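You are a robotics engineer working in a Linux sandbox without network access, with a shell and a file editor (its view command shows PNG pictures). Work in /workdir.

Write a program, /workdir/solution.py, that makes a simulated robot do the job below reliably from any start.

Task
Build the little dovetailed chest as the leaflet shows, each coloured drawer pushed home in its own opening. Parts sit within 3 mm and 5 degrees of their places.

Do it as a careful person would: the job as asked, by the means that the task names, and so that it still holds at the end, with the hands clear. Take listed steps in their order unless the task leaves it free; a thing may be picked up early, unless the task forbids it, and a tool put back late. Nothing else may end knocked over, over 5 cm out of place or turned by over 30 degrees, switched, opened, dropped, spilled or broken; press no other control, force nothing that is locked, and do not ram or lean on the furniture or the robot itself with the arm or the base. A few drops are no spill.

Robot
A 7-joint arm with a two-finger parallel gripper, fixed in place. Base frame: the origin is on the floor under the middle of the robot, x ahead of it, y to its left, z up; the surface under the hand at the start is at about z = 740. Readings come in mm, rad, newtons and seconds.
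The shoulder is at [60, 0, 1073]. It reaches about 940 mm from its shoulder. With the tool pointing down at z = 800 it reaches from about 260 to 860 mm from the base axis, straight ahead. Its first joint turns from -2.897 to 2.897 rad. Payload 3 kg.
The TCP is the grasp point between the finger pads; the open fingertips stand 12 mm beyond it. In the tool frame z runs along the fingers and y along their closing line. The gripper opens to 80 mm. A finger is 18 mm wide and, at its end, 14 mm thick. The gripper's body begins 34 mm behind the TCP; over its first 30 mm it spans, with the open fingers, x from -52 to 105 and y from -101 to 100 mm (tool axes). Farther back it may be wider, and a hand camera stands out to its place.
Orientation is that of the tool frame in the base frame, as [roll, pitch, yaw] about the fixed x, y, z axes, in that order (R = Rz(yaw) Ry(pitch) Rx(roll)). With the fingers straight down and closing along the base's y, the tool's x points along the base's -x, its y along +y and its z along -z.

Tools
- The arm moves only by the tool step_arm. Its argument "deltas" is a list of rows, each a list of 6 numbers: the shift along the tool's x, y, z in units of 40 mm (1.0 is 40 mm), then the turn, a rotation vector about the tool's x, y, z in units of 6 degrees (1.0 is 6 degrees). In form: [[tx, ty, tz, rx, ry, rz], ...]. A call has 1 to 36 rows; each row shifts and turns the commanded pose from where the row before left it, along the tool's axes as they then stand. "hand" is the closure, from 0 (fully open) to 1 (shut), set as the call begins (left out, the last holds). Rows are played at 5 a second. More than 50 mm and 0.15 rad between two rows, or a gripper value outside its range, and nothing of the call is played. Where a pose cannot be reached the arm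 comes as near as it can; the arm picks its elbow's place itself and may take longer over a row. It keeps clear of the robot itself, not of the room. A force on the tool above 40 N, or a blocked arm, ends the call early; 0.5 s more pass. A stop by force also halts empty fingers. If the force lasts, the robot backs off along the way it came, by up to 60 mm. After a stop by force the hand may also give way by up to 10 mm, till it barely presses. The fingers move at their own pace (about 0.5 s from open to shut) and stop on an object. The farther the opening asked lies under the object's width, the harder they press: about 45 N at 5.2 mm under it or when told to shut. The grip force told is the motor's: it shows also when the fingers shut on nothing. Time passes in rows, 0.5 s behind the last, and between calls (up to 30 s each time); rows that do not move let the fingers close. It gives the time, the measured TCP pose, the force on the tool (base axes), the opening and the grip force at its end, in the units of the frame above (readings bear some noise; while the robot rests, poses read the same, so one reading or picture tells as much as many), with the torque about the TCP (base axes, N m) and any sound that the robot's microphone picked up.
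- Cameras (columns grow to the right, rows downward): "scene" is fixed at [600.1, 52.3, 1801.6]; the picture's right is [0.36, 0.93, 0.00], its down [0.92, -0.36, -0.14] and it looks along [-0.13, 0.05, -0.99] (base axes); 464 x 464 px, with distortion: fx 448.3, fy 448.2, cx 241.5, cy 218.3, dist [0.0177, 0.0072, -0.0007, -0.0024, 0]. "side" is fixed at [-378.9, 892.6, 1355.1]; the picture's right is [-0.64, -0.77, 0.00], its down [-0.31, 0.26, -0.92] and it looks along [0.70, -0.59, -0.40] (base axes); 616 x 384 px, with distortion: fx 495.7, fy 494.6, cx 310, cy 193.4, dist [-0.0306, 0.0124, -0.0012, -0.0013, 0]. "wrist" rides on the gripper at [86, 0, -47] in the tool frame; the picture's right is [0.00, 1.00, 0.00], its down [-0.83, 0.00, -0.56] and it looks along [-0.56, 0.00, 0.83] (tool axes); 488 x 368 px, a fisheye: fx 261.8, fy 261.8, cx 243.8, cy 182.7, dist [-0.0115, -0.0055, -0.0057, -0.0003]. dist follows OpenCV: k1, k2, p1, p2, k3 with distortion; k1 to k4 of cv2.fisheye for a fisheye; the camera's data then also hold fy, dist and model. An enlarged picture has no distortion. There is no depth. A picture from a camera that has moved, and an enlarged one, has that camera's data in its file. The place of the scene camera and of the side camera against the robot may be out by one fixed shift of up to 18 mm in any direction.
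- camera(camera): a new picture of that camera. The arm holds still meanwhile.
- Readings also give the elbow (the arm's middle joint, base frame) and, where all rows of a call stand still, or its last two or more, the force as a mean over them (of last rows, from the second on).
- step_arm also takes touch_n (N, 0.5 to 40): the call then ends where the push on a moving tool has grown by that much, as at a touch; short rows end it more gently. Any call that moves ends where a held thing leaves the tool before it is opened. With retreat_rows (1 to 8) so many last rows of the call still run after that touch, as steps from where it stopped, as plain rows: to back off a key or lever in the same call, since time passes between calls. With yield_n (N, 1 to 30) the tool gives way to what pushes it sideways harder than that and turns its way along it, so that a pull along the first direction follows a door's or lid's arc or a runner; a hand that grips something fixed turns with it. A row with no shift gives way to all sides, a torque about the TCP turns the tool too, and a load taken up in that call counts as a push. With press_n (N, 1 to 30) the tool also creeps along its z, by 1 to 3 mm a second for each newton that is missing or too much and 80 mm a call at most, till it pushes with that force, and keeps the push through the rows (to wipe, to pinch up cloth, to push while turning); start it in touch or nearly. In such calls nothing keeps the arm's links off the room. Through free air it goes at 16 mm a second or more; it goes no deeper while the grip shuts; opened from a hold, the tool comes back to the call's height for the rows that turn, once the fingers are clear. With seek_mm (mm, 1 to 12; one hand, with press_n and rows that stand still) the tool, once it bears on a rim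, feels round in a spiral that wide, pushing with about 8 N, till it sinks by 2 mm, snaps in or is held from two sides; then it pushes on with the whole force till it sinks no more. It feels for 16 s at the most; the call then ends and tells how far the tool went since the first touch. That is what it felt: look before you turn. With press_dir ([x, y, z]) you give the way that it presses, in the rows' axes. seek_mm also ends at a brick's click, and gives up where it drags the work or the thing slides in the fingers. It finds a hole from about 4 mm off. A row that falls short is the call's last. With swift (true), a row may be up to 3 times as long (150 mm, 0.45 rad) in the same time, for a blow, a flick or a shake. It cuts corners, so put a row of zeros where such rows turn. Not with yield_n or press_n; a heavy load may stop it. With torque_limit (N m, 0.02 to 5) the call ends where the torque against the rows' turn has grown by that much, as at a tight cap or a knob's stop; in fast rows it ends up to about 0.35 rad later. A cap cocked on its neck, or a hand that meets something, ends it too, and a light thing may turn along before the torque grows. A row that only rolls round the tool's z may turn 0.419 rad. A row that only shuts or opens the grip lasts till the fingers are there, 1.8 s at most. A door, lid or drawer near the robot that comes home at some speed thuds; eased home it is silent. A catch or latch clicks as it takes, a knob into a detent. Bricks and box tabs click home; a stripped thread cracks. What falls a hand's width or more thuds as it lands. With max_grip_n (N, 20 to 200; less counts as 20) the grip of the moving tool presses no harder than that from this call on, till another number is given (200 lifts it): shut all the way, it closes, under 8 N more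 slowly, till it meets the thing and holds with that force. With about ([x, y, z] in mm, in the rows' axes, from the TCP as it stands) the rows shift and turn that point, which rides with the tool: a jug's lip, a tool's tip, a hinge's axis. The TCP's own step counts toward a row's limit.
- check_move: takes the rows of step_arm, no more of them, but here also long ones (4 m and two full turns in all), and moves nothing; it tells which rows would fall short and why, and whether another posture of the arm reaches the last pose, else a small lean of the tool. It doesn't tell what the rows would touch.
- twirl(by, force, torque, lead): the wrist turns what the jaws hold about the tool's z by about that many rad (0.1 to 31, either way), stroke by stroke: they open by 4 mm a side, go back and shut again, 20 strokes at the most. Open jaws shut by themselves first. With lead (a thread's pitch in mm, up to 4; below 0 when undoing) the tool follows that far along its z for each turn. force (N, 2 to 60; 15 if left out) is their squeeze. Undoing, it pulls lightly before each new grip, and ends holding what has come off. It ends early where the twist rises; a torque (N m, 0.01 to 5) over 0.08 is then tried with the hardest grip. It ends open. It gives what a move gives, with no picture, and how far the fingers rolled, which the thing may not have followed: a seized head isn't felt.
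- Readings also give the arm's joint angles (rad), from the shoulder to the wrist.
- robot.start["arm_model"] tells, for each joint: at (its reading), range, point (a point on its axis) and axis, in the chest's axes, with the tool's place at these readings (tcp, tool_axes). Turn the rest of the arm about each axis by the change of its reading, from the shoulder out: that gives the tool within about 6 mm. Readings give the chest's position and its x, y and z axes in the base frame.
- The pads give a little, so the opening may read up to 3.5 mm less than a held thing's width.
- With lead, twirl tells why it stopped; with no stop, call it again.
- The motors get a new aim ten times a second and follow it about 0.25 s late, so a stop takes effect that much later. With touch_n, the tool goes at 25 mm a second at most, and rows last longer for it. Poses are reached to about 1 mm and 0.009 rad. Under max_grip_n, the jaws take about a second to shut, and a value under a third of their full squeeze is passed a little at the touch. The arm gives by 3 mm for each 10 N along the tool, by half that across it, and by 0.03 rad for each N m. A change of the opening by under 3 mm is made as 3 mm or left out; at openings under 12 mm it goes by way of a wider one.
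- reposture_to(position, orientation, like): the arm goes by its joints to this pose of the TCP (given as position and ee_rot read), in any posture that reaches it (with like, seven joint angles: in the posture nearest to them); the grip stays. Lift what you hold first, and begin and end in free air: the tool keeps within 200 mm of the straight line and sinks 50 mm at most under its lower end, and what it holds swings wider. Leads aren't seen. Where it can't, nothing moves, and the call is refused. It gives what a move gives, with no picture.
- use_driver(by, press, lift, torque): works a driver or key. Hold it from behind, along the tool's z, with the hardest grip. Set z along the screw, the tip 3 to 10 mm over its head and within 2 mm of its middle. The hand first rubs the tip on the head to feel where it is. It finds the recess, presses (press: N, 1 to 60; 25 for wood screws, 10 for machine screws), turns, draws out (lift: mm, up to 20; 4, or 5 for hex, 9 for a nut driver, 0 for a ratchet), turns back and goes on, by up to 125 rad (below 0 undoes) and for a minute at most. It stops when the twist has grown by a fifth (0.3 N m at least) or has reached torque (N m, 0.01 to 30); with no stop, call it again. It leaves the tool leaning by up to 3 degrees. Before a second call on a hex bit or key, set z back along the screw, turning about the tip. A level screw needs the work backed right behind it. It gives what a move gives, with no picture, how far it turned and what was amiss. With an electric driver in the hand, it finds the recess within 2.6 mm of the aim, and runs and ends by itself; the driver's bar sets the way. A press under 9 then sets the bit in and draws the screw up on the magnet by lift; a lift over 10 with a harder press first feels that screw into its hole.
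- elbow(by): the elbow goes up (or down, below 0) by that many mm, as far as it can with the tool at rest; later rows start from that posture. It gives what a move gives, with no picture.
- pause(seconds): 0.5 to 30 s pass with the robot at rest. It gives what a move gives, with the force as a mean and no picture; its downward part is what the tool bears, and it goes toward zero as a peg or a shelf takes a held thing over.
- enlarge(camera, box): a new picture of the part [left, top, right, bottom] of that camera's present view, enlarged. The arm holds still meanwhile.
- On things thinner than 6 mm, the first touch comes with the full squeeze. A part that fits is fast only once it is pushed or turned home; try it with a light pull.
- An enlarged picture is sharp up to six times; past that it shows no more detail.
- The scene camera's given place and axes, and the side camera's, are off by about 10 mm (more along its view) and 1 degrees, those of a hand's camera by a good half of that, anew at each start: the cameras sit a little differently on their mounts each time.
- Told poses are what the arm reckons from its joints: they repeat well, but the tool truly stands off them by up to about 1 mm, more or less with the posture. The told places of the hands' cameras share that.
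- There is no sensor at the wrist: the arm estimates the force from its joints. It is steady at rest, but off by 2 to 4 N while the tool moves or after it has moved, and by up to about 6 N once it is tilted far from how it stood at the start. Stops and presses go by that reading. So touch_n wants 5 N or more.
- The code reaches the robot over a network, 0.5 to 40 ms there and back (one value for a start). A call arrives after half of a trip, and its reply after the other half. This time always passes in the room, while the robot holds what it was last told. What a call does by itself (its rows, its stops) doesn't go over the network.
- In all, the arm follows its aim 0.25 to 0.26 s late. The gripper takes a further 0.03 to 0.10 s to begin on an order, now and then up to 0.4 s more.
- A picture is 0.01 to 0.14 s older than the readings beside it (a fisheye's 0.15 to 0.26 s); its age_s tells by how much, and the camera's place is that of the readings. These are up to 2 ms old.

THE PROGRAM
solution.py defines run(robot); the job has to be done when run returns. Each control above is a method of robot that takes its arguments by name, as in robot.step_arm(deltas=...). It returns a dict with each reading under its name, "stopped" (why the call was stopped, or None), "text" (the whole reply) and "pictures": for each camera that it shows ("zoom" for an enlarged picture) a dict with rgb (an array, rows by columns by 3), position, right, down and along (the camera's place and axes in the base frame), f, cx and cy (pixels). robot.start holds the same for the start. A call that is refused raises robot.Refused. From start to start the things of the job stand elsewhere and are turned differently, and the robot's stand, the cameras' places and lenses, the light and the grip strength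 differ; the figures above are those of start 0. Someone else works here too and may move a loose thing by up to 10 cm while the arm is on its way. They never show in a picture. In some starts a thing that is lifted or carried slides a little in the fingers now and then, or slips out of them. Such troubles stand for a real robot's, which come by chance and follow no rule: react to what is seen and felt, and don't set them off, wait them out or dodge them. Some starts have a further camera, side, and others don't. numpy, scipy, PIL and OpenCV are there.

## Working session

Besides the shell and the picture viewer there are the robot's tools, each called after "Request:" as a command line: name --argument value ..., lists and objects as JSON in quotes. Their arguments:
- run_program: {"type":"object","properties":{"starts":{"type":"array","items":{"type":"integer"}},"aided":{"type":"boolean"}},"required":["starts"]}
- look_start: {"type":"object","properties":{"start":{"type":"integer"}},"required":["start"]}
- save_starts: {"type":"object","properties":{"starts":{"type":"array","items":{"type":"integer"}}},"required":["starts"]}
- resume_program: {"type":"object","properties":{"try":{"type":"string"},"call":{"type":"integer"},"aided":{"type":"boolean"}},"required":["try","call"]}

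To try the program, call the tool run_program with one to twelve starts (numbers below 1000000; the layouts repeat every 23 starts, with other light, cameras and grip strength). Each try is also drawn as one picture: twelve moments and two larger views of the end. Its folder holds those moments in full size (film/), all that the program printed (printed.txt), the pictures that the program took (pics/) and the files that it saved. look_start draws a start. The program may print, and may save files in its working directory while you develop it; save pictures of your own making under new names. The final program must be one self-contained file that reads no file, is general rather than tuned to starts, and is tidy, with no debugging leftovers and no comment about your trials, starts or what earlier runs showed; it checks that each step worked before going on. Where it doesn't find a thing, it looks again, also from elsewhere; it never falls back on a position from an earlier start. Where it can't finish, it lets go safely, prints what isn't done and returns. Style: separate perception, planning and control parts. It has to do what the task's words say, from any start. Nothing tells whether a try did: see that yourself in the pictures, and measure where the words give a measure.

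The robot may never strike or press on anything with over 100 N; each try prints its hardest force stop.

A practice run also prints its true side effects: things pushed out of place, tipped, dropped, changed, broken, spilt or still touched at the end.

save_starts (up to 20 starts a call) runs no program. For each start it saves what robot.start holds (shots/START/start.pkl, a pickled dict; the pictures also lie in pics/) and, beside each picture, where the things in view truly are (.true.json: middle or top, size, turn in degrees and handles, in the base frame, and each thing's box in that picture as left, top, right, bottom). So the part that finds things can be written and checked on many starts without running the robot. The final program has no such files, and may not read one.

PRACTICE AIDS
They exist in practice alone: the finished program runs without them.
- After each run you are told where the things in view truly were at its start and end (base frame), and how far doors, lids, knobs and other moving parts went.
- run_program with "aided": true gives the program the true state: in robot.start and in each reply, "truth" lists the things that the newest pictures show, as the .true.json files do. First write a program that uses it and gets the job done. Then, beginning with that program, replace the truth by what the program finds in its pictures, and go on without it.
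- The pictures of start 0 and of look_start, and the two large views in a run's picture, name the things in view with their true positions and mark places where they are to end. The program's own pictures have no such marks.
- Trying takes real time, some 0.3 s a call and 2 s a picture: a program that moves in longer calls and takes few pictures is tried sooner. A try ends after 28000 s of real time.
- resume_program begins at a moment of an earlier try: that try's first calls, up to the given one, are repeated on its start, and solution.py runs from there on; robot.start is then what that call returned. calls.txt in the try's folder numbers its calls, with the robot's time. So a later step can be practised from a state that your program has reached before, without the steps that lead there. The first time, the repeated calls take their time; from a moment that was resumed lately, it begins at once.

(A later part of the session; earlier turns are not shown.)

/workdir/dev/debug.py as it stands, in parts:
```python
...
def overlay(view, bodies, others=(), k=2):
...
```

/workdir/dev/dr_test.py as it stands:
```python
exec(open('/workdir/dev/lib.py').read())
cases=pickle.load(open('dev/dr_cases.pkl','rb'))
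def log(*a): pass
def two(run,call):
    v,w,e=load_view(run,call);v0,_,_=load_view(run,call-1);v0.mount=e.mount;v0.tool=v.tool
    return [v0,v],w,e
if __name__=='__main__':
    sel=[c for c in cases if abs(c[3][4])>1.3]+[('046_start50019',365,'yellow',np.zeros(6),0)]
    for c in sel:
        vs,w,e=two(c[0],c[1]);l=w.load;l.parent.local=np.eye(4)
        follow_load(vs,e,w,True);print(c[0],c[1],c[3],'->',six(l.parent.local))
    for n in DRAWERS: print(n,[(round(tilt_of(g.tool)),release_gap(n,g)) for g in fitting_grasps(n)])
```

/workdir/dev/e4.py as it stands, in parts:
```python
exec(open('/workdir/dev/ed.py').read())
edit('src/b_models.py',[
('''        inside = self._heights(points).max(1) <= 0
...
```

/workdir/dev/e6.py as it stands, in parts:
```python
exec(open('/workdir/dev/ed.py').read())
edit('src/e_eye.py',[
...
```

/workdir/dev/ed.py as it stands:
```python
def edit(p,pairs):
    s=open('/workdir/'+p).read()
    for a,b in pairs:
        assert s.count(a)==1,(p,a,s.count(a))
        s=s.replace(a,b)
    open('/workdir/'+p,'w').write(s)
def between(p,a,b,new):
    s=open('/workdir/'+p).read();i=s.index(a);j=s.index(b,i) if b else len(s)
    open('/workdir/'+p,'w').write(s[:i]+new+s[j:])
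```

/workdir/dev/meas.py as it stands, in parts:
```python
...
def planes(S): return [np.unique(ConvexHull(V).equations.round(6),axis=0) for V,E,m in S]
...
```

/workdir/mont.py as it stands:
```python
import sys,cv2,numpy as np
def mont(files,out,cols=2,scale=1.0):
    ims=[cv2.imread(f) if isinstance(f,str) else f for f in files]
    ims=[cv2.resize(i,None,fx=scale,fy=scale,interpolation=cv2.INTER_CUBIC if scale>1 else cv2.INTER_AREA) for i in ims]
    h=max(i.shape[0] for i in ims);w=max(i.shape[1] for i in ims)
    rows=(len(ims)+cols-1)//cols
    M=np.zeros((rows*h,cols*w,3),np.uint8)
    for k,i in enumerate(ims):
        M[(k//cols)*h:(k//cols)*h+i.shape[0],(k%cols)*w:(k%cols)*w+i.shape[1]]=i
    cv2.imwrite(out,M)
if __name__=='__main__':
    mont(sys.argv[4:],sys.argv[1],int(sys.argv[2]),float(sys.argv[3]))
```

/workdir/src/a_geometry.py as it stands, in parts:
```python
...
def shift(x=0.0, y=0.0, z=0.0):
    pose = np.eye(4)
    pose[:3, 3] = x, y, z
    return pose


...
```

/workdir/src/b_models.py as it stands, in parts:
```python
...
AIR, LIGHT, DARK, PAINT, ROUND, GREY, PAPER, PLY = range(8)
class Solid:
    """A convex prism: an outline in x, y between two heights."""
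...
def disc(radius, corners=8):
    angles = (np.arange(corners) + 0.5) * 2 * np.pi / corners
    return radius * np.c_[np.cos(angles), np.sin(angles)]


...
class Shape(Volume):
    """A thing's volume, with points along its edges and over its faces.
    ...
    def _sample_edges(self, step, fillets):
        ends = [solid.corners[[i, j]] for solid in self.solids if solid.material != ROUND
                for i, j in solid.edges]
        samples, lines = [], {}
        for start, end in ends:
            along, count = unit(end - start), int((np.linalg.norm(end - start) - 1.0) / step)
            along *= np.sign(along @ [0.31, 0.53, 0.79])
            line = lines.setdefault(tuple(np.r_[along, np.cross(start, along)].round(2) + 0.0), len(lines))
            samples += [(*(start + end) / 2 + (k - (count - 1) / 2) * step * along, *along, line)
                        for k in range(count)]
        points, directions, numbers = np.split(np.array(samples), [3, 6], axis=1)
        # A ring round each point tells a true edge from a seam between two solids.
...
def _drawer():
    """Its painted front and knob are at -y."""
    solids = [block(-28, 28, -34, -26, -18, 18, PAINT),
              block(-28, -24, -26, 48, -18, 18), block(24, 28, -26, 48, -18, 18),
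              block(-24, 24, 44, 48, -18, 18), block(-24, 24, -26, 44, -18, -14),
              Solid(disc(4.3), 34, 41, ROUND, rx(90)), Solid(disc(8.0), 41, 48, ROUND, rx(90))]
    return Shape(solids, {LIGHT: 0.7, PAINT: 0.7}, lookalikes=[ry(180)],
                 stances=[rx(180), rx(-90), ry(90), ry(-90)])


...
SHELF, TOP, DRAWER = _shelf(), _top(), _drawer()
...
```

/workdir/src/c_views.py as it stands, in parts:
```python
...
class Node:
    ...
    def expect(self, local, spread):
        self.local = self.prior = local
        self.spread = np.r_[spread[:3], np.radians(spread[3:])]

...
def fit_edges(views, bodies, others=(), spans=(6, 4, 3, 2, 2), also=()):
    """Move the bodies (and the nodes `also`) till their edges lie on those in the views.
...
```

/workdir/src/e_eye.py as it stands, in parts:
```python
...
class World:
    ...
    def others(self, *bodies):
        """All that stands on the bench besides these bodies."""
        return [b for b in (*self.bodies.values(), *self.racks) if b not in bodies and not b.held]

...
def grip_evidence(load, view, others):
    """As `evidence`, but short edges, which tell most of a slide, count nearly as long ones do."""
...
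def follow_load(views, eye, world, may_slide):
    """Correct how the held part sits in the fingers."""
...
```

```bash
cd /workdir && cat > /tmp/e.py <<'EOF'
exec(open('/workdir/dev/ed.py').read())
edit('src/b_models.py',[('''        ends = [solid.corners[[i, j]] for solid in self.solids if solid.material != ROUND
                for i, j in solid.edges]
''','''        ends = [solid.corners[[i, j]] for solid in self.solids for i, j in solid.edges]
'''),('''Solid(disc(4.3), 34, 41, ROUND, rx(90)), Solid(disc(8.0), 41, 48, ROUND, rx(90))]
    return Shape(solids, {LIGHT: 0.7, PAINT: 0.7}, lookalikes''','''Solid(disc(4.3, 12), 34, 40.4, ROUND, rx(90)), Solid(disc(7.7, 18), 40.4, 47.8, ROUND, rx(90))]
    return Shape(solids, {LIGHT: 0.7, PAINT: 0.7, ROUND: 2.3}, lookalikes''')])
EOF
python3 /tmp/e.py; cat > /tmp/t.py <<'EOF'
exec(open('/workdir/dev/lib.py').read())
k=DRAWER.edge_points[:,1]<-34.1
print(k.sum(),len(k),DRAWER.planes.shape);print(np.c_[DRAWER.edge_points[k],DRAWER.edge_fillet[k],DRAWER.edge_weight[k]][::6])
EOF
python3 /tmp/t.py; ls dev
```

```text
72 1032 (7, 20, 4)
[[  4.15 -38.7    1.11   2.3    1.  ]
 [  1.11 -38.7    4.15   2.3    1.  ]
 [ -3.04 -38.7    3.04   2.3    1.  ]
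 [ -4.15 -38.7   -1.11   2.3    1.  ]
 [ -1.11 -38.7   -4.15   2.3    1.  ]
 [  3.04 -38.7   -3.04   2.3    1.  ]
 [  7.13 -40.4    2.59   2.3    1.  ]
 [ -5.81 -40.4    4.87   2.3    1.  ]
 [ -1.32 -40.4   -7.47   2.3    1.  ]
 [  7.13 -47.8    2.59   2.3    1.  ]
 [ -5.81 -47.8    4.87   2.3    1.  ]
 [ -1.32 -47.8   -7.47   2.3    1.  ]]
X0.npy
_resume.py
d_all.py
debug.py
dr_cases.pkl
dr_cases.py
dr_test.py
e1.py
e2.py
e3.py
e4.py
e5.py
e6.py
ed.py
lib.py
m2.py
meas.py
s_capture.py
s_chk.py
s_fine.py
s_pins.py
s_rel.py
t1.py
t10.py
t11.py
t12.py
t13.py
t14.py
t15.py
t16.py
t17.py
t18.py
t19.py
t2.py
t20.py
t21.py
t22.py
t23.py
t24.py
t25.py
t26.py
t27.py
t28.py
t3.py
t30.py
t4.py
t5.py
t50.py
t51.py
t52.py
t53.py
t54.py
t55.py
t56.py
t57.py
t58.py
t6.py
t7.py
t8.py
t9.py
t_kin.py
unused.py
worlds.pkl
x_collect.py
x_survey.py
```

```bash
cd /workdir && sed -i 's/disc(4.3, 12)/disc(4.3, 16)/; s/disc(7.7, 18)/disc(7.75, 16)/' src/b_models.py && python3 /tmp/t.py | head -1 && python3 dev/dr_test.py | head -18 | awk -F'->' '{print $2}' | tr '\n' ' ' ; cat > dev/dr_syn.py <<'EOF'
__name__='x'
exec(open('/workdir/dev/dr_test.py').read())
rng=np.random.default_rng(0)
part=int(sys.argv[1])
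low=[c for c in cases if abs(c[3][4])>1.3];good=[c for c in cases if abs(c[3][4])<1 and int(c[0][:3])>=42][::6]
for tag,sel in (('low',low),('good',good))[part:part+1]:
    out=[]
    for c in sel:
        vs,w,e=two(c[0],c[1]);l=w.load
        wrong=shift(rng.uniform(-1,1),0,-rng.uniform(0,4))@ry(rng.choice([-1,1])*rng.uniform(2,10))
        l.parent.local=wrong;follow_load(vs,e,w,True);out.append((six(wrong)[4],six(l.parent.local)[4]))
    print(tag,' '.join('%.0f>%.1f'%o for o in out))
EOF
(python3 dev/dr_syn.py 0 & python3 dev/dr_syn.py 1; wait)
```

```text
32 992 (7, 18, 4)
 [-0.21  0.23 -0.66  0.08  0.06 -0.22]  [-0.21 -0.07 -0.37  0.3  -0.23  0.05]  [-0.25 -0.03 -0.82  0.06 -0.11  0.17]  [ 0.14 -0.04 -0.83  0.37 -0.16  0.58]  [-0.35 -0.02 -0.19 -0.17 -0.15  0.  ]  [-0.6  -0.02 -0.54 -0.22 -0.25  0.16]  [-0.11 -0.02 -0.86 -0.33 -0.25  0.12]  [ 0.06 -0.09 -0.47 -0.05 -0.17  0.1 ]  [-0.34 -0.1   0.    0.03 -0.12 -0.1 ]  [-0.27 -0.09 -0.6  -0.04 -0.02  0.19]  [ 0.24 -0.07 -0.9  -0.05 -0.38  0.24]  [ 0.01 -0.1  -0.67  0.26 -0.38 -0.08]  [ 0.14 -0.08 -0.31 -0.1  -0.28 -0.28]  [-0.22 -0.11 -0.53  0.55 -0.27 -0.07]  [-0.03 -0.08 -0.26  0.11 -0.16 -0.38]  [-0.24  0.08 -0.42 -0.07 -0.06 -0.18]  [ 0.05  0.03 -0.22  0.27 -0.09  0.29]  [ 0.03 -0.09 -0.42 -0.07  0.08  0.11] low -2>-1.6 -7>-0.9 9>-0.0 2>-0.9 -6>-1.0 2>0.4 7>-0.9 10>-0.0 5>-0.1 6>-0.3 9>-0.3 5>-0.4 9>-0.2 -3>-0.2 -9>-0.3 -3>-1.2 2>-0.1
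good -2>0.1 -7>0.4 9>-0.0 2>0.2 -6>0.3 2>0.0 7>0.3 10>0.1 5>0.2 6>-0.0 9>-0.1 5>-0.0 9>0.0 -3>-0.2 -9>0.4 -3>0.2 2>0.2 -3>0.2 4>0.2 3>-0.1 -10>0.0 -7>0.4 -8>0.1 -8>0.6
```

```bash
cd /workdir && cat > dev/slide_reg.py <<'EOF'
__name__='x'
exec(open('/workdir/dev/dr_test.py').read())
import re,os
C=[]
for d in sorted(glob.glob('runs/0[34]*_start*')):
    if not os.path.exists(d+'/log.txt') or int(d[5:8])<36: continue
    L=open(d+'/log.txt').read().splitlines()
    for i,l in enumerate(L[:-2]):
        if ' grip ' in l:
            w=[x for x in L[i+1:i+3] if ' watch ' in x]
            if not w: continue
            call=int(w[0][1:].split()[0]);g=re.findall(r'\[([^\]]*)\]',w[0])[-1].split()
            if len(g)!=6 or not os.path.exists(f'{d}/v{call-1:03d}.pkl'): continue
            g=np.array(g,float)
            if int(d[5:8])>=43 or abs(g).max()>1.5: C.append((d[5:],call,g))
n=0
for run,call,g in C[int(sys.argv[1])::2]:
    vs,w,e=two(run,call);l=w.load
    if l is None: continue
    follow_load(vs,e,w,True);h=six(l.parent.local);n+=1
    if abs(h-g).max()>0.8 or abs(h).max()>1.5: print(run,call,l.name,g[[0,2,4]],'->',h[[0,2,4]],'DIFF' if abs(h-g).max()>0.8 else '',flush=True)
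print('done',n)
EOF
(python3 dev/slide_reg.py 0 > /tmp/sr0.txt 2>&1 & python3 dev/slide_reg.py 1 > /tmp/sr1.txt 2>&1; wait); cat /tmp/sr0.txt /tmp/sr1.txt
```

```text
037_start27 347 divider [-9.17  7.75 -3.84] -> [-11.36   9.98  -0.82] DIFF
042_start104 387 blue [-1.63  0.4   4.52] -> [-0.21 -0.66  0.06] DIFF
045_start138456 108 left side [ 0.75 21.56  0.02] -> [ 0.75 21.56  0.02] 
045_start15077 320 red [ 0.24 -1.49 -3.32] -> [-0.25 -0.82 -0.11] DIFF
045_start15077 437 red [ 0.18 -0.98 -3.8 ] -> [-0.35 -0.19 -0.15] DIFF
045_start15077 645 red [ 0.59 -1.46 -2.84] -> [-0.11 -0.86 -0.25] DIFF
046_start15077 422 red [ 0.12 -0.17 -3.26] -> [-0.34  0.   -0.12] DIFF
046_start15077 680 red [ 0.63 -1.26 -3.79] -> [ 0.24 -0.9  -0.38] DIFF
046_start15077 896 red [ 0.56 -0.51 -2.76] -> [ 0.14 -0.31 -0.28] DIFF
046_start15077 1155 red [ 0.03  0.01 -3.01] -> [-0.03 -0.26 -0.16] DIFF
046_start50011 299 red [ 0.5  -1.14 -4.26] -> [-0.24 -0.42 -0.06] DIFF
046_start50018 91 right side [-0.08 19.29 -0.07] -> [-0.08 19.29 -0.07] 
done 146
041_start37 290 divider [ -9.46   7.88 -14.94] -> [ -9.46   7.88 -14.94] 
045_start15077 288 red [ 0.47 -1.23 -3.65] -> [-0.21 -0.37 -0.23] DIFF
045_start15077 405 red [ 0.39 -1.23 -3.06] -> [ 0.14 -0.83 -0.16] DIFF
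045_start15077 523 red [-0.19 -1.08 -3.99] -> [-0.6  -0.54 -0.25] DIFF
046_start15077 294 red [ 0.54 -1.08 -3.8 ] -> [ 0.06 -0.47 -0.17] DIFF
046_start15077 538 red [ 0.1  -1.16 -3.65] -> [-0.27 -0.6  -0.02] DIFF
046_start15077 790 red [ 0.4  -1.25 -3.95] -> [ 0.01 -0.67 -0.38] DIFF
046_start15077 1038 red [ 0.35 -1.13 -3.15] -> [-0.22 -0.53 -0.27] DIFF
046_start50011 400 red [ 0.26 -0.02 -2.66] -> [ 0.05 -0.22 -0.09] DIFF
046_start50014 167 divider [-3.89  1.72 -1.28] -> [ 0.2  -0.39  0.05] DIFF
046_start50014 244 divider [0.26 0.82 0.05] -> [-0.39 -0.29 -0.1 ] DIFF
done 145
```

```bash
cd /workdir && awk -F'[[ ]' '$2>=160 && $2<=215' runs/046_start50014/log.txt | cut -c1-150 | grep -v "line up\|gone" | head -24; awk -F'[[ ]' '$2>=345 && $2<=375' runs/037_start27/log.txt | cut -c1-150 | grep -v "line up\|gone" | head -12; cat > /tmp/t.py <<'EOF'
__name__='x'
exec(open('/workdir/dev/dr_test.py').read())
rows=[]
for run,call,g in (('046_start50014',167,[-3.89,1.72,-1.28]),('037_start27',347,[-9.17,7.75,-3.84])):
    vs,w,e=two(run,call);l=w.load;follow_load(vs,e,w,True);new=overlay(vs[1],[l],k=1.5);print([grip_evidence(l,v,w.others()) for v in vs])
    l.parent.expect(shift(g[0],0,g[1])@ry(g[2]),GRIPPED);fit_edges(vs,[l],w.others(),(2,2));print([grip_evidence(l,v,w.others()) for v in vs])
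    rows.append(np.hstack([overlay(vs[1],[l],k=1.5),new]))
cv2.imwrite('v/a.png',np.vstack(rows))
EOF
python3 /tmp/t.py
```

```text
[160 329s] hover divider 0.90 (0.17 0.20)
[163 332s] grip divider 5.50 [-0.3 -0.4 -0.8]
[167 341s] watch 0.73 0.86 [421.94 607.23 753.24 -96.24] [-3.89  0.37  1.72  0.54 -1.28 -0.23]
[167 341s] slid [ 4.   -0.38 -2.   -0.55  1.01  0.23]
[167 341s] TROUBLE the divider has slid in the fingers
[167 341s] checkpoint 4
[172 351s] set down [-3.53  0.36  1.44  0.68 -1.47 -0.21]
[175 356s] landed [-0.9  0.7  0. ] [-0.71  0.68  1.7  -0.2  -0.22 -0.01]
[183 372s] check chest 0.67 [422.03 607.35 753.08  -0.1   -0.12 -96.25]
[189 385s] candidates left side ((0.46 0.42) (0.51 0.32) (0.58 0.54) (0.57 0.37))
[191 418s] locate left side (0.80) [429.49 677.28 806.21 131.14 118.25  -6.01]
[193 424s] locate left side (0.80 0.83) [429.62 677.46 806.22 131.13 118.24  -5.89]
[200 446s] candidates divider ((0.70 0.63) (0.53 0.53) (0.71 0.71) (0.00 0.00))
[202 477s] locate divider (0.84) [195.03 654.37 771.65  -0.02  -0.13  54.01]
[204 481s] locate left side (0.78) [429.75 677.53 806.23 131.08 118.15  -5.83]
[206 486s] locate left side (0.78 0.79) [429.45 677.36 805.9  131.19 118.11  -5.84]
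[210 490s] watch 0.81 0 [421.89 607.5  753.05 -96.3 ] 
[210 490s] inspect left side [ 4.85  0.06 -0.35  0.02 -5.   -0.47]
[213 495s] watch 0.83 0 [421.77 607.44 753.16 -96.36] 
[347 790s] watch 0.82 0.85 [290.71 434.15 753.05 144.37] [-9.17 -0.14  7.75 -0.18 -3.84  0.23]
[347 790s] slid [ 8.65  0.13 -8.64  0.18  3.8  -0.23]
[352 794s] watch 0.83 0.86 [290.81 434.   753.12 144.43] [-9.92 -0.1   8.26 -0.05 -3.6   0.21]
[354 798s] probe (0 0) 0.80 [ 0.22 -0.3  -4.55  0.55 -0.3  -4.18] [ 0.48 -2.73  2.3 ]
[356 798s] watch 0.83 0.87 [290.66 434.04 753.26 144.43] [-10.    -0.11   8.37  -0.    -3.03   0.26]
[356 798s] entered [2.34 1.3 ]
[360 800s] watch 0.84 0.86 [290.65 433.87 753.18 144.48] [-10.7   -0.1    8.22   0.07  -3.08   0.19]
[np.float64(3.2556165429688946), np.float64(3.1707889371942537)]
[np.float64(3.0098241444664215), np.float64(2.581283281851746)]
[np.float64(3.302408487702148), np.float64(4.500743380687971)]
[np.float64(3.4223028494392076), np.float64(4.367560481051108)]
```

View /workdir/v/a.png

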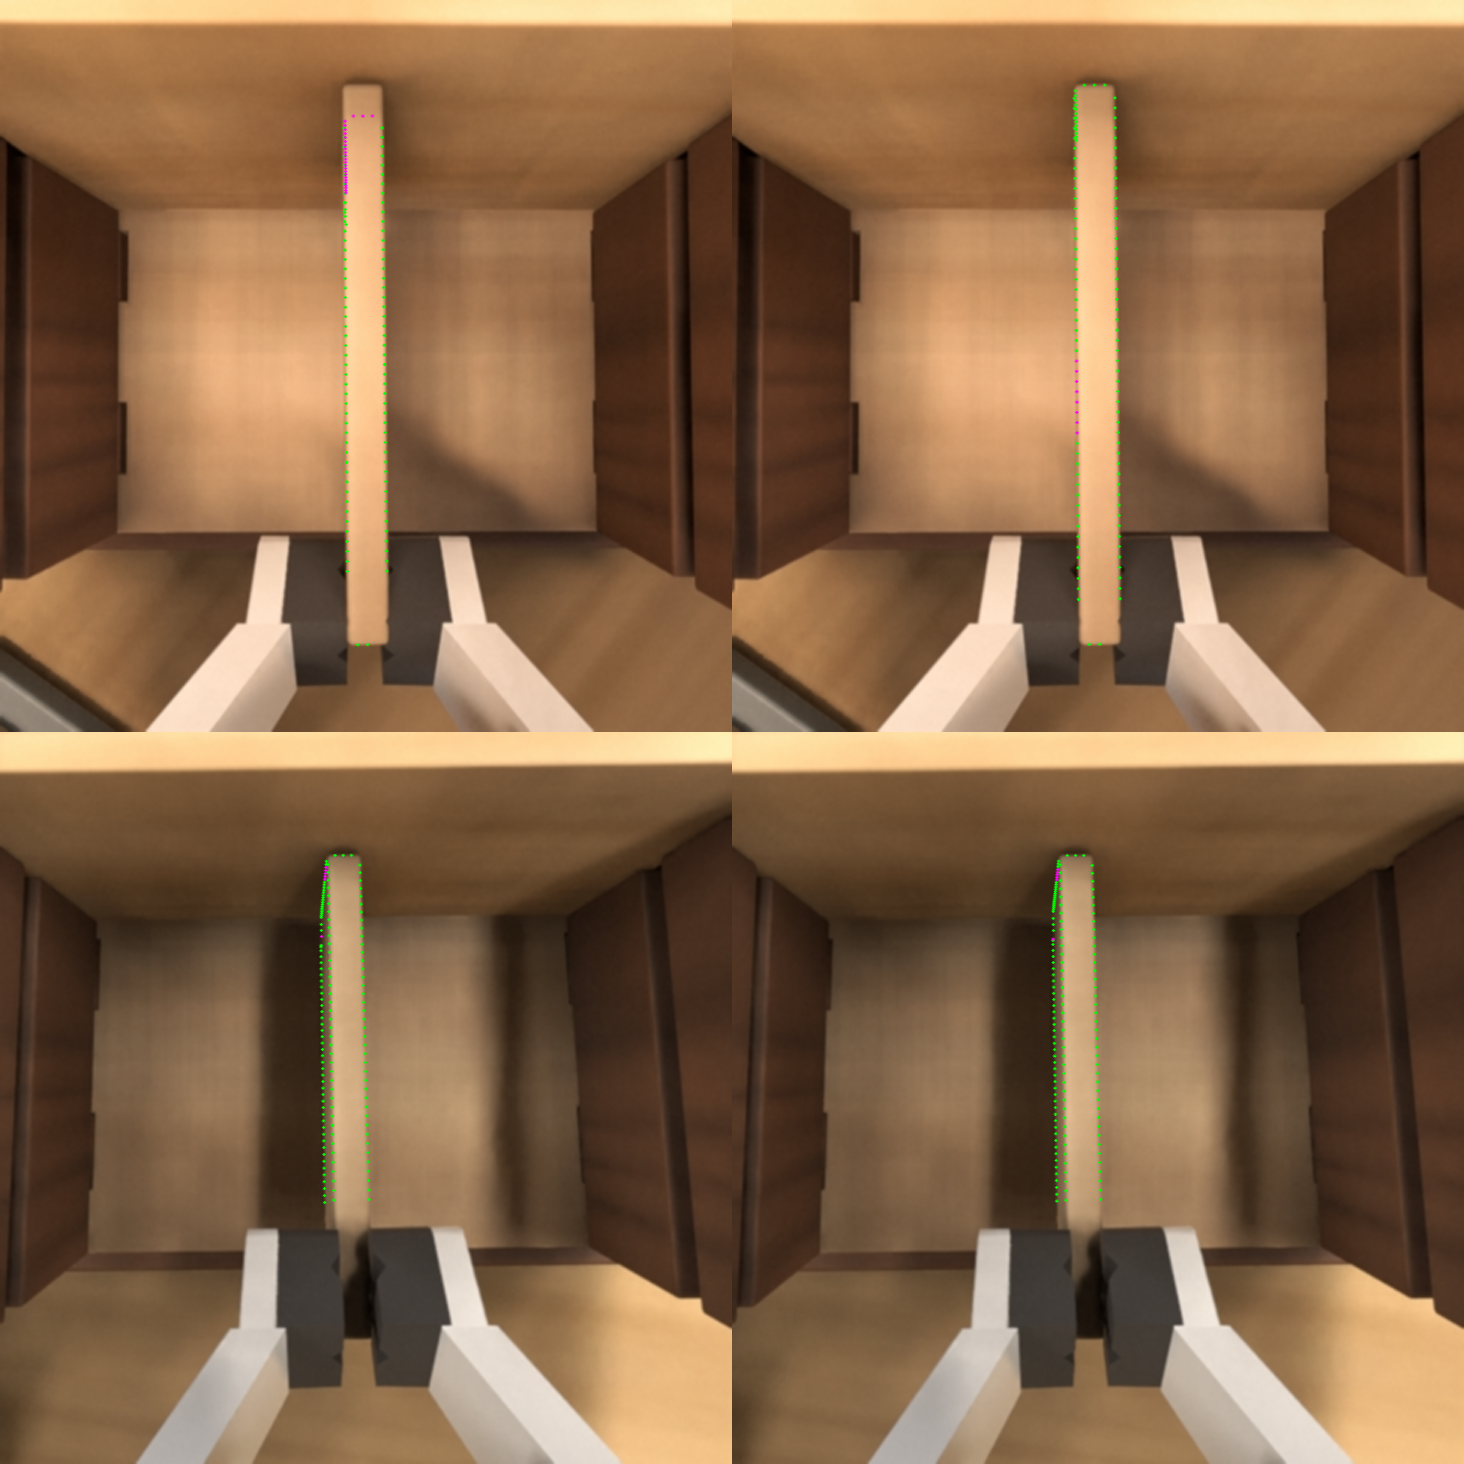

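```bash
cd /workdir && sed -n 275,697p src/h_planning.py
```

```text
def picking_poses(tool):
    return [tool, lifted(tool, 30), backed(tool, 20), backed(tool)]


def effort(grasp, *poses):
    """A grasp's cost, with that of the lean it takes to hold the part at these poses."""
    return grasp.cost + max(tilt_of(pose @ grasp.tool) for pose in poses) / 10


def has_room(pose, grasp, obstacles, spare=0.0):
    """Whether the hand can come to a part at this pose, and leave with it."""
    tool, margin = pose @ grasp.tool, 2.5 + spare / 2
    poses = picking_poses(lifted(tool, (margin - 0.5) * grasp.low))
    return tool[2, 2] < -STEEP and is_free(poses, grasp.opening, obstacles, margin)


@lru_cache(maxsize=None)
def stages_of(name):
    """The part's stances, first those from which it is fitted with the fewest changes of grasp.

    With each come the grasps that can set the part down so, and those that lead on from there.
    """
    shape, stages = PARTS[name][0], []
    grasps = [grasp for grasp in grasps_of(shape) + spare_grasps_of(shape) if not grasp.weak]
    rests = [on_bench(shape, stance @ turn) for stance in shape.stances for turn in shape.symmetries]
    left = [(rest, [g for g in grasps if has_room(rest, g, (), 6.0)]) for rest in rests]
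    useful = set(fitting_grasps(name))
    while level := [(rest, allowed) for rest, allowed in left if useful.intersection(allowed)]:
        stages += [(rest, set(allowed), [g for g in allowed if g in useful]) for rest, allowed in level]
        left = [(rest, allowed) for rest, allowed in left if not useful.intersection(allowed)]
        useful = useful.union(*(allowed for _, allowed in level))
    return stages


def handiest_twin(body):
    """Of the body's poses that look the same, the one that is nearest to being fitted."""
    ups = np.array([rest[2, :3] for rest, _, _ in stages_of(body.name)])
    return min((body.pose @ turn for turn in body.shape.symmetries),
               key=lambda pose: np.argmax((ups @ pose[2, :3]).round(3)))


def in_joint(name, pose, reach):
    """The twin of a pose (in the base's frame) that has the part's leading edge in its joint, or None.

    The edge may be out of the joint by up to `reach`.
    """
    shape, seat = PARTS[name]
    joint = JOINTS[shape]
    edge = seat[:3, 3] + np.mean(joint.tips, axis=0)
    for twin in (pose @ turn for turn in shape.symmetries):
        miss = edge - moved(twin @ inv(seat), edge)
        out, aside = miss @ joint.way, np.linalg.norm(np.cross(miss, joint.way))
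        if -3 < out < joint.depth + reach and aside < 6 and gap_between(seat, twin)[1] < 15:
            return twin
    return None


class Planner:
    """Chooses grasps, the chest's place, places to look from, and ways through the air."""

    def __init__(self, kinematics, world):
        self.arm, self.world = kinematics, world
        self.shunned = set()    # grasps that have just failed
        self.random = np.random.default_rng(0)

    def reaches(self, poses, spare=0.0):
        """Whether the arm can go through these poses in one posture."""
        joints = self.arm.posture(poses[0])
        for pose in poses[1:]:
            if joints is None or self.arm.margin(joints) <= spare:
                return False
            joints = self.arm.follow(joints, pose)
        return joints is not None and self.arm.margin(joints) > spare and self.arm.posture(poses[-1]) is not None

    def run_length(self, tools, gap, obstacles):
        """Through how many of these poses the hand can go in one stroke."""
        joints = self.arm.posture(tools[0])
        for count, tool in enumerate(tools):
            joints = None if joints is None else self.arm.follow(joints, tool)
            if joints is None or self.arm.margin(joints) <= 0 or hand_room(tool, gap, obstacles) < 6:
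                return count
        return len(tools)

    def can_pick(self, body, grasp, obstacles, spare=0.0):
        return ((spare > 0 or grasp not in self.shunned) and has_room(body.pose, grasp, obstacles, spare)
                and self.reaches(picking_poses(body.pose @ grasp.tool), spare / 100))

    def picks_of(self, body, obstacles):
        """The grasps that can pick the body up and lead on from there, the plain ones first."""
        useful = set().union(*(allowed for _, allowed, _ in stages_of(body.name)))
        return (grasp for grasp in grasps_of(body.shape) + spare_grasps_of(body.shape)
                if (grasp.weak or grasp in useful) and self.can_pick(body, grasp, obstacles))

    def can_insert(self, name, grasp, base, obstacles, spare=0.0):
        shape, seat = PARTS[name]
        joint, short = JOINTS[shape], release_gap(name, grasp)
        if short is None:
            return False
        parts = [base @ joint.out(d) @ seat for d in np.linspace(joint.depth + STANDOFF, short, 3)]
        poses = [part @ grasp.tool for part in parts]
        poses.append(backed(poses[-1]))
        return (all(room_for(shape, part, obstacles) > 3 + spare for part in parts)
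                and is_free(poses, grasp.opening, obstacles, 4 + spare) and self.reaches(poses, spare / 100))

    def push_for(self, name, base, obstacles, spare=0.0):
        """A pose from `pushes_of` with which the arm can push the drawer in, or None."""
        for tool in pushes_of(name):
            poses = [base @ shift(0, -d, 0) @ tool for d in (0, 35, 70)]
            poses.append(lifted(poses[-1], 30))
            if is_free(poses, 0, obstacles, 4 + spare) and self.reaches(poses, spare / 100):
                return tool
        return None

    def grasp_for(self, body, joints):
        """The best grasp that serves both to pick the body up and to put it in its place."""
        world, found = self.world, []
        base, obstacles = world["base"].pose, world.others(body, *world.chest)
        for grasp in fitting_grasps(body.name):
            if found and grasp.cost > found[0][1].cost + 0.3:
                break
            if self.can_pick(body, grasp, world.others(body)) and self.can_insert(body.name, grasp, base, obstacles):
                tools = body.pose @ grasp.tool, base @ PARTS[body.name][1] @ grasp.tool
                rolls = [joints, *(self.arm.posture(tool) for tool in tools)]
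                found.append((abs(np.diff([r[6] for r in rolls if r is not None])).sum(), grasp))
        return min(found, key=lambda entry: entry[0])[1] if found else None

    def sliding_way(self, site):
        """Poses through which the chest can slide and turn to `site`, or None."""
        start, obstacles = self.world["base"].pose, self.world.others(*self.world.chest)
        need = min(8.0, room_for(BASE, start, obstacles) - 0.5)
        step = site[:3, 3] - start[:3, 3]
        turn = wrapped(heading(site[:, 0]) - heading(start[:, 0]))
        slides = np.linspace(0, 1, 2 + int(np.linalg.norm(step) / 10))
        for angle, when in itertools.product((turn, turn - 360 * np.sign(turn)), (1.0, 0.5, 0.0)):
            turns = np.linspace(0, angle, 2 + int(abs(angle) / 6))
            stages = ([(s, 0) for s in slides if s < when] + [(when, t) for t in turns]
                      + [(s, angle) for s in slides if s > when])
            way = [frame(s * step) @ start @ rz(t) for s, t in stages]
            if all(room_for(BASE, pose, obstacles) > need for pose in way):
                return way
        return None

    def on_known_bench(self):
        """A test of whether points lie among the things that stand on the bench."""
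        known = [o for o in self.world.others() if o.name in FIXTURES or o.name == "base"]
        sides = ConvexHull(np.vstack([moved(o.pose, o.shape.corners)[:, :2] for o in known])).equations
        return lambda points: (points[:, :2] @ sides[:, :2].T + sides[:, 2]).max() < 25

    def strain(self, spot):
        """How far a spot is outside the ring in which the arm works easily."""
        reach = np.linalg.norm((spot - self.arm.shoulder)[:2])
        return max(0, reach - 700, 380 - reach)

    def resting_places(self, body, stance, keep_off=()):
        """Free poses on the bench for the body in this stance, the handiest first."""
        shape, base, others = body.shape, self.world["base"].pose, self.world.others(body)
        boards, is_on_bench = [o for o in others if o.is_board], self.on_known_bench()
        middle, steps = moved(base, (0, -170, 0)), np.arange(-420, 421, 30.0)
        spots = [middle + (x, y, 0) for x, y in itertools.product(steps, steps)]
        for spot in sorted(spots, key=lambda spot: np.linalg.norm(spot - middle) + 3 * self.strain(spot)):
            if not is_on_bench(spot[None]) or any(np.linalg.norm((spot - p)[:2]) < 180 for p in keep_off):
                continue
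            for turn in (0, 30, -30, 60, -60, 90, -90, 120, -120, 150, -150, 180):
                pose = on_bench(shape, frame(spot) @ rz(heading(base[:, 0]) + turn) @ stance)
                under = [board for board in boards if is_over(moved(pose, shape.corners), board)]
                pose = lifted(pose, BOARD_THICKNESS * len(under))
                if (is_on_bench(moved(pose, shape.corners))
                        and room_for(shape, pose, [o for o in others if o not in under]) > 12):
                    yield Body(body.name, shape, pose)

    def staging_for(self, body):
        """A grasp, and a pose to set the body down in, that bring it nearer to being fitted."""
        world, name = self.world, body.name
        base, others, beside = world["base"].pose, world.others(body), world.others(body, *world.chest)
        picks = list(self.picks_of(body, others))
        for stance, allowed, onward in stages_of(name):
            firsts = sorted((g for g in picks if g in allowed), key=lambda g: effort(g, body.pose, stance))[:8]
            finals = [g for g in onward if g in fitting_grasps(name)]
            wanted = sorted(onward, key=lambda g: effort(g, stance))[:6]
            if finals and firsts:
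                wanted = [g for g in finals if self.can_insert(name, g, base, beside)][:2]
            for staged in self.resting_places(body, stance) if firsts and wanted else ():
                if any(self.can_pick(staged, g, others, 10.0) for g in wanted):
                    for grasp in firsts:
                        if self.can_pick(staged, grasp, others, 6.0):
                            return grasp, staged.pose
        return self.propping_for(body, [grasp for grasp in picks if grasp.weak])

    def propping_for(self, body, grasps):
        """One of these weak grasps, and a pose on the chest (or else one with more room) to take the body to."""
        base, others = self.world["base"], self.world.others(body)
        options = []
        for prop in PROPS[body.shape] if grasps else ():
            staged = Body(body.name, body.shape, base.pose @ prop)
            if room_for(body.shape, staged.pose, self.world.others(body, base)) > -1:
                onward = set(self.picks_of(staged, others))
                ranks = [rank for rank, (_, allowed, _) in enumerate(stages_of(body.name)) if allowed & onward]
                options += [(ranks[0] + effort(grasp, body.pose, staged.pose), grasp, staged)
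                            for grasp in grasps if ranks]
        for _, grasp, staged in sorted(options, key=lambda option: option[0]):
            if self.can_pick(staged, grasp, others, 3.0):
                return grasp, staged.pose
        return self.parking_for(body, grasps[:8], levelled(body.pose), [body.pose[:3, 3]])

    def parking_for(self, body, grasps, stance, keep_off):
        """One of the grasps, and a pose away from the points `keep_off` to set the body down in."""
        others = self.world.others(body)
        for staged in self.resting_places(body, stance, keep_off) if grasps else ():
            for grasp in grasps:
                if self.can_pick(staged, grasp, others, 6.0):
                    return grasp, staged.pose
        return None

    def clearing_for(self, body):
        """A loose part that bars the way to the body, with a grasp and a pose to move it to."""
        world, others = self.world, self.world.others(body)
        loose = sorted((o for o in world.loose if o is not body), key=lambda o: gap_between(o.pose, body.pose)[0])
        grasps = list(self.picks_of(body, [o for o in others if o not in loose]))
        for count, part in enumerate(loose):
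            rest = [o for o in others if o not in loose[:count + 1]]
            if any(has_room(body.pose, grasp, rest) for grasp in grasps):
                picks = list(itertools.islice(self.picks_of(part, world.others(part)), 8))
                parking = self.parking_for(part, picks, levelled(part.pose), [body.pose[:3, 3]])
                return parking and (part, *parking)
        return None

    def shoves_of(self, body):
        """Shifts by which the body can slide along the bench, roughly the most useful first."""
        others, is_on_bench, found = self.world.others(body), self.on_known_bench(), []
        bars = [other for other in others if not other.is_board]
        # It slides off the loose parts on which it lies.
        others = [o for o in others if o not in self.world.loose or room_for(body.shape, body.pose, [o]) > 3]
        need = min(0.0, room_for(body.shape, lifted(body.pose, 3), others)) - 0.5
        for bearing in range(0, 360, 20):
            for stroke in range(15, 106, 15):
                step = stroke * rz(bearing)[:3, 0]
                pose = frame(step) @ body.pose
                if room_for(body.shape, lifted(pose, 3), others) < need:
                    break
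                merit = room_for(body.shape, pose, bars) + stroke / 8 - 0.3 * self.strain(pose[:3, 3])
                found.append((merit + 50 * is_on_bench(pose[None, :3, 3]) + 10 * self.random.random(), step))
        return [step for _, step in sorted(found, key=lambda entry: -entry[0])]

    def stroke_for(self, body, step):
        """The poses from and to which the shut fingers go to push the body by this step, or None."""
        others, fingers = self.world.others(body), Volume(finger_solids(0))
        way, across, points = unit(step), unit(np.cross(step, UP)), moved(body.pose, body.shape.wire)
        for aside in (0, 12, -12):
            middle = body.pose[:3, 3] + aside * across
            line = points[abs((points - middle) @ across) < 13]
            ahead = (line - middle) @ way
            spot, height = middle + (ahead.min() - 22) * way, line[ahead < ahead.min() + 6, 2].min() + 2
            for lean, turn in itertools.product((0, 15, -15, 30, -30, 45, -45), (0, 90, 180, 270)):
                start = backed(frame(spot) @ tool_down(heading(way) + turn, lean), 12)
                start = lifted(start, height - lowest(fingers, start))
                end = frame(step + 10 * way) @ start
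                poses = [lifted(start, 40), *(blend(start, end, k / 6) for k in range(7)), lifted(end, 40)]
                if (room_for(hand_volume(0), start, [body]) > 3 and is_free(poses, 0, others, 1.0)
                        and self.reaches(poses)):
                    return start, end
        return None

    def shove_for(self, body):
        """A stroke that pushes the body to where it can be picked up, or else to more room; or None."""
        others, steps = self.world.others(body), self.shoves_of(body)
        freeing = (step for step in steps
                   if any(self.picks_of(Body(body.name, body.shape, frame(step) @ body.pose), others)))
        easing = (step for step in steps if self.strain(body.pose[:3, 3] + step) <= self.strain(body.pose[:3, 3]))
        return next(filter(None, (self.stroke_for(body, step) for step in itertools.chain(freeing, easing))), None)

    def sites(self):
        """Free poses for the chest near the present one, with the cost of getting there."""
        world, is_on_bench = self.world, self.on_known_bench()
        base, obstacles = world["base"].pose, world.others(*world.chest)
        steps = np.arange(-120, 121, 30.0)
        moves = [(np.hypot(x, y) / 40 + abs(turn) / 150, x, y, turn)
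                 for x, y, turn in itertools.product(steps, steps, np.arange(-165, 181, 15))]
        for cost, x, y, turn in sorted(moves):
            site = shift(x, y) @ base @ rz(turn)
            if cost == 0 or (is_on_bench(moved(site, BASE.corners)) and room_for(BASE, site, obstacles) > 12):
                yield cost, site

    def way_to_site(self, names):
        """The chest's way to a near pose at which these parts can be fitted in turn, or None."""
        world, needs = self.world, []
        for count, name in enumerate(names, 1):
            obstacles = [o for o in world.others(*world.chest) if o.name not in names[:count]]
            picks = list(itertools.islice(self.picks_of(world[name], obstacles), 30))
            needs.append((name, fitting_grasps(name)[:6], picks, obstacles))

        def extra_cost(site, name, inserts, picks, obstacles):
            if name in DRAWERS and self.push_for(name, site, obstacles, 6.0) is None:
                return np.inf
            chest = [Body(part.name, part.shape, site @ part.pose) for part in parts_before(name)]
            pose, direct = world[name].pose, [g for g in picks if g in fitting_grasps(name)]
            staged = not picks and room_for(world[name].shape, pose, chest) >= FAR
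            for grasp in direct + picks:
                if is_free([pose @ grasp.tool, backed(pose @ grasp.tool)], grasp.opening, chest, 10):
                    staged = True
                    if grasp not in direct:
                        break
                    if self.can_insert(name, grasp, site, obstacles, 6.0):
                        return min(grasp.cost - direct[0].cost, STAGING_COST)
            if staged and any(self.can_insert(name, g, site, obstacles, 6.0) for g in inserts):
                return STAGING_COST * bool(direct)
            return np.inf

        best, way = np.inf, None
        for cost, site in self.sites():
            if cost > best - 0.5:
                break
            for need in needs:
                later = names.index(need[0])
                cost += min(extra_cost(site, *need), RESITING_COST * (1 + 1 / later) if later else np.inf)
                if cost >= best:
                    needs.insert(0, needs.pop([n is need for n in needs].index(True)))
                    break
            else:
                found = [] if np.allclose(site, world["base"].pose) else self.sliding_way(site)
                if found is not None:
                    best, way = cost, found
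        log("site cost", best)  #dev
        return way

    def can_fit_here(self, name):
        """Whether the chest stands so that the part can be picked up and put in."""
        world = self.world
        base, obstacles = world["base"].pose, world.others(world[name], *world.chest)
        return (any(self.picks_of(world[name], world.others(*world.loose)))
                and any(self.can_insert(name, grasp, base, obstacles) for grasp in fitting_grasps(name))
                and (name not in DRAWERS or self.push_for(name, base, obstacles) is not None))

    def viewpoints(self, target, yaws, distance, mount, gap, lean):
        """Free tool poses from which the camera looks at `target` along one of the yaws."""
        obstacles = self.world.others()
        for farther, yaw, more in itertools.product((0, 50), yaws, (0, 15, -15, 30, -30)):
            tool = tool_down(yaw, lean + more)
            camera = tool @ mount
            tool[:3, 3] = target - (distance + farther) * camera[:3, 2] - camera[:3, 3]
            if hand_room(tool, gap, obstacles) > 25 and self.arm.posture(tool) is not None:
                yield tool


class Router:
    """Finds ways through the air for the hand, and what it holds, from one pose to another."""

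    def __init__(self, kinematics, world, gap, start, joints, goal):
        self.arm, self.obstacles, self.load, self.gap = kinematics, world.others(), world.load, gap
        self.start, self.joints, self.goal = start, joints, goal
        self.room_at_ends = np.minimum([self.room(start), self.room(goal)], 8.0) - 2

    def bottom(self, tool):
        hand = lowest(hand_volume(round(self.gap)), tool)
        return min(hand, lowest(self.load.shape, tool @ self.load.pose)) if self.load else hand

    def room(self, tool):
        carried = room_for(self.load.shape, tool @ self.load.pose, self.obstacles) if self.load else FAR
        return min(hand_room(tool, self.gap, self.obstacles), carried, self.bottom(tool) - TABLE)

    def is_clear(self, way, clearance):
        """Whether the arm can go this way with this much room; right over its ends, less will do."""
        ends = np.array([self.start[:2, 3], self.goal[:2, 3]])
        joints, margin = self.joints, min(0.0, self.arm.margin(self.joints)) - SLACK
        for before, after in zip([self.start] + way, way):
            count = 2 + int(gap_between(before, after)[0] / 45)
            for pose in (blend(before, after, (k + 1) / count) for k in range(count)):
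                need = min(clearance, (self.room_at_ends + 0.25 * np.linalg.norm(ends - pose[:2, 3], axis=1)).min())
                joints = self.arm.follow(joints, pose)
                if joints is None or self.arm.margin(joints) < margin or self.room(pose) < need:
                    return False
        return True

    def raised(self, pose, joints, height):
        """The pose, and its joints, lifted towards `height` as far as the arm goes."""
        while pose[2, 3] < height - 1:
            higher = lifted(pose, min(25.0, height - pose[2, 3]))
            moved_joints = self.arm.follow(joints, higher)
            if moved_joints is None or self.arm.margin(moved_joints) < min(0.0, self.arm.margin(joints)):
                break
            pose, joints = higher, moved_joints
        return pose, joints

    def swing(self, first, last):
        """Tool poses as the joints go evenly from one set of readings to another."""
        distance = gap_between(self.arm.chain(first)[0], self.arm.chain(last)[0])[0]
        count = 1 + int(max(abs(last - first).max() / 0.14, distance / 42))
        return [self.arm.chain(first + (last - first) * k / count)[0] for k in range(1, count)]

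    def lowered(self, way):
        """The way brought down to just above what it passes over, so that nothing could fall far."""
        least, heights = min(self.start[2, 3], self.goal[2, 3]), []
        for pose in way[:-1]:
            while (step := min(self.room(pose) - 28, pose[2, 3] - least)) > 2:
                pose = lifted(pose, -step)
            heights.append(pose[2, 3])
        return [lifted(pose, min(0.0, max(heights[max(k - 1, 0):k + 2]) - pose[2, 3]))
                for k, pose in enumerate(way[:-1])] + way[-1:]

    def ways(self):
        """Lists of tool poses that lead to the goal without touching anything, the lowest first."""
        arm, start, goal = self.arm, self.start, self.goal
        final = arm.posture(goal, SLACK)
        if final is None:
            return
        tops = [moved(o.pose, o.shape.corners)[:, 2].max() for o in self.obstacles if o.name != "leaflet"]
        ceiling = max(tops) + 25 if len(tops) > 3 else TABLE + 150
        hang = max(pose[2, 3] - self.bottom(pose) for pose in (start, goal))
        heights = [ceiling + hang + more for more in (0, 50, 110, 170)]
        distance, angle = gap_between(start, goal)
        if distance < 130 and angle < 70:
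            heights.insert(0, 0.0)
        for clearance, detour, height in itertools.product((20, 9), (False, True), heights):
            (up, first), (over, last) = self.raised(start, self.joints, height), self.raised(goal, final, height)
            stops = [first, last]
            if detour:
                easy = [arm.posture(arm.at_ease(pose, height)) for pose in (up, over)]
                stops[1:1] = [joints for joints in easy if joints is not None]
            way = [up, *(pose for a, b in zip(stops, stops[1:]) for pose in self.swing(a, b)), over, goal]
            if self.is_clear(way, clearance):
                low = self.load and self.lowered(way)
                yield low if low and self.is_clear(low, clearance) else way
```

```bash
cd /workdir && awk -F'[[ ]' '$2>=110 && $2<=160' runs/046_start50014/log.txt | cut -c1-150 | grep  "inspect\|probe\|watch"; python3 mont.py v/a.png 1 0.55 runs/046_start50014/o167_watch.jpg
```

```text
[110 267s] probe (0 0) 0.40 [-0.26  0.5  -5.37 -0.14  0.5  -5.45] [-0.31  0.07  0.8 ]
[112 267s] watch 0.84 0.84 [421.95 607.03 753.04 -96.22] [-0.26  0.05  0.05  0.09  0.07  0.06]
[115 269s] watch 0.87 0.86 [421.95 606.81 753.19 -96.23] [-0.15  0.04 -0.07  0.05  0.07  0.04]
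[119 272s] watch 0.86 0 [421.9  606.93 753.08 -96.3 ] 
[119 272s] inspect left side [-0.08  0.19  0.13  0.1   0.14  0.14]
[132 300s] watch 0.87 0.90 [421.87 607.16 752.9  -96.39] [0.27 0.05 0.21 0.08 0.19 0.01]
[137 304s] watch 0.87 0.85 [421.77 607.36 752.92 -96.38] [0.25 0.05 0.22 0.13 0.23 0.  ]
[140 308s] probe (0 0) 0.40 [ 0.53  0.03 -4.82  0.53  0.12 -4.76] [ 1.59 -1.63  0.5 ]
[142 308s] watch 0.86 0.89 [421.93 607.23 752.95 -96.35] [0.33 0.04 0.84 0.22 0.99 0.01]
[145 312s] watch 0.84 0.76 [421.77 607.65 752.9  -96.31] [0.69 0.02 0.44 0.31 1.16 0.02]
[148 315s] watch 0.83 0.68 [421.97 607.44 753.02 -96.35] [0.47 0.03 0.42 0.28 0.63 0.01]
[151 317s] watch 0.84 0.64 [421.88 607.49 752.92 -96.3 ] [ 0.23 -0.01  0.36  0.3   0.21  0.09]
[155 320s] watch 0.83 0 [421.83 607.44 753.07 -96.26] 
[155 320s] inspect back [-0.19  0.03 -0.12  0.28  0.8  -0.23]
```

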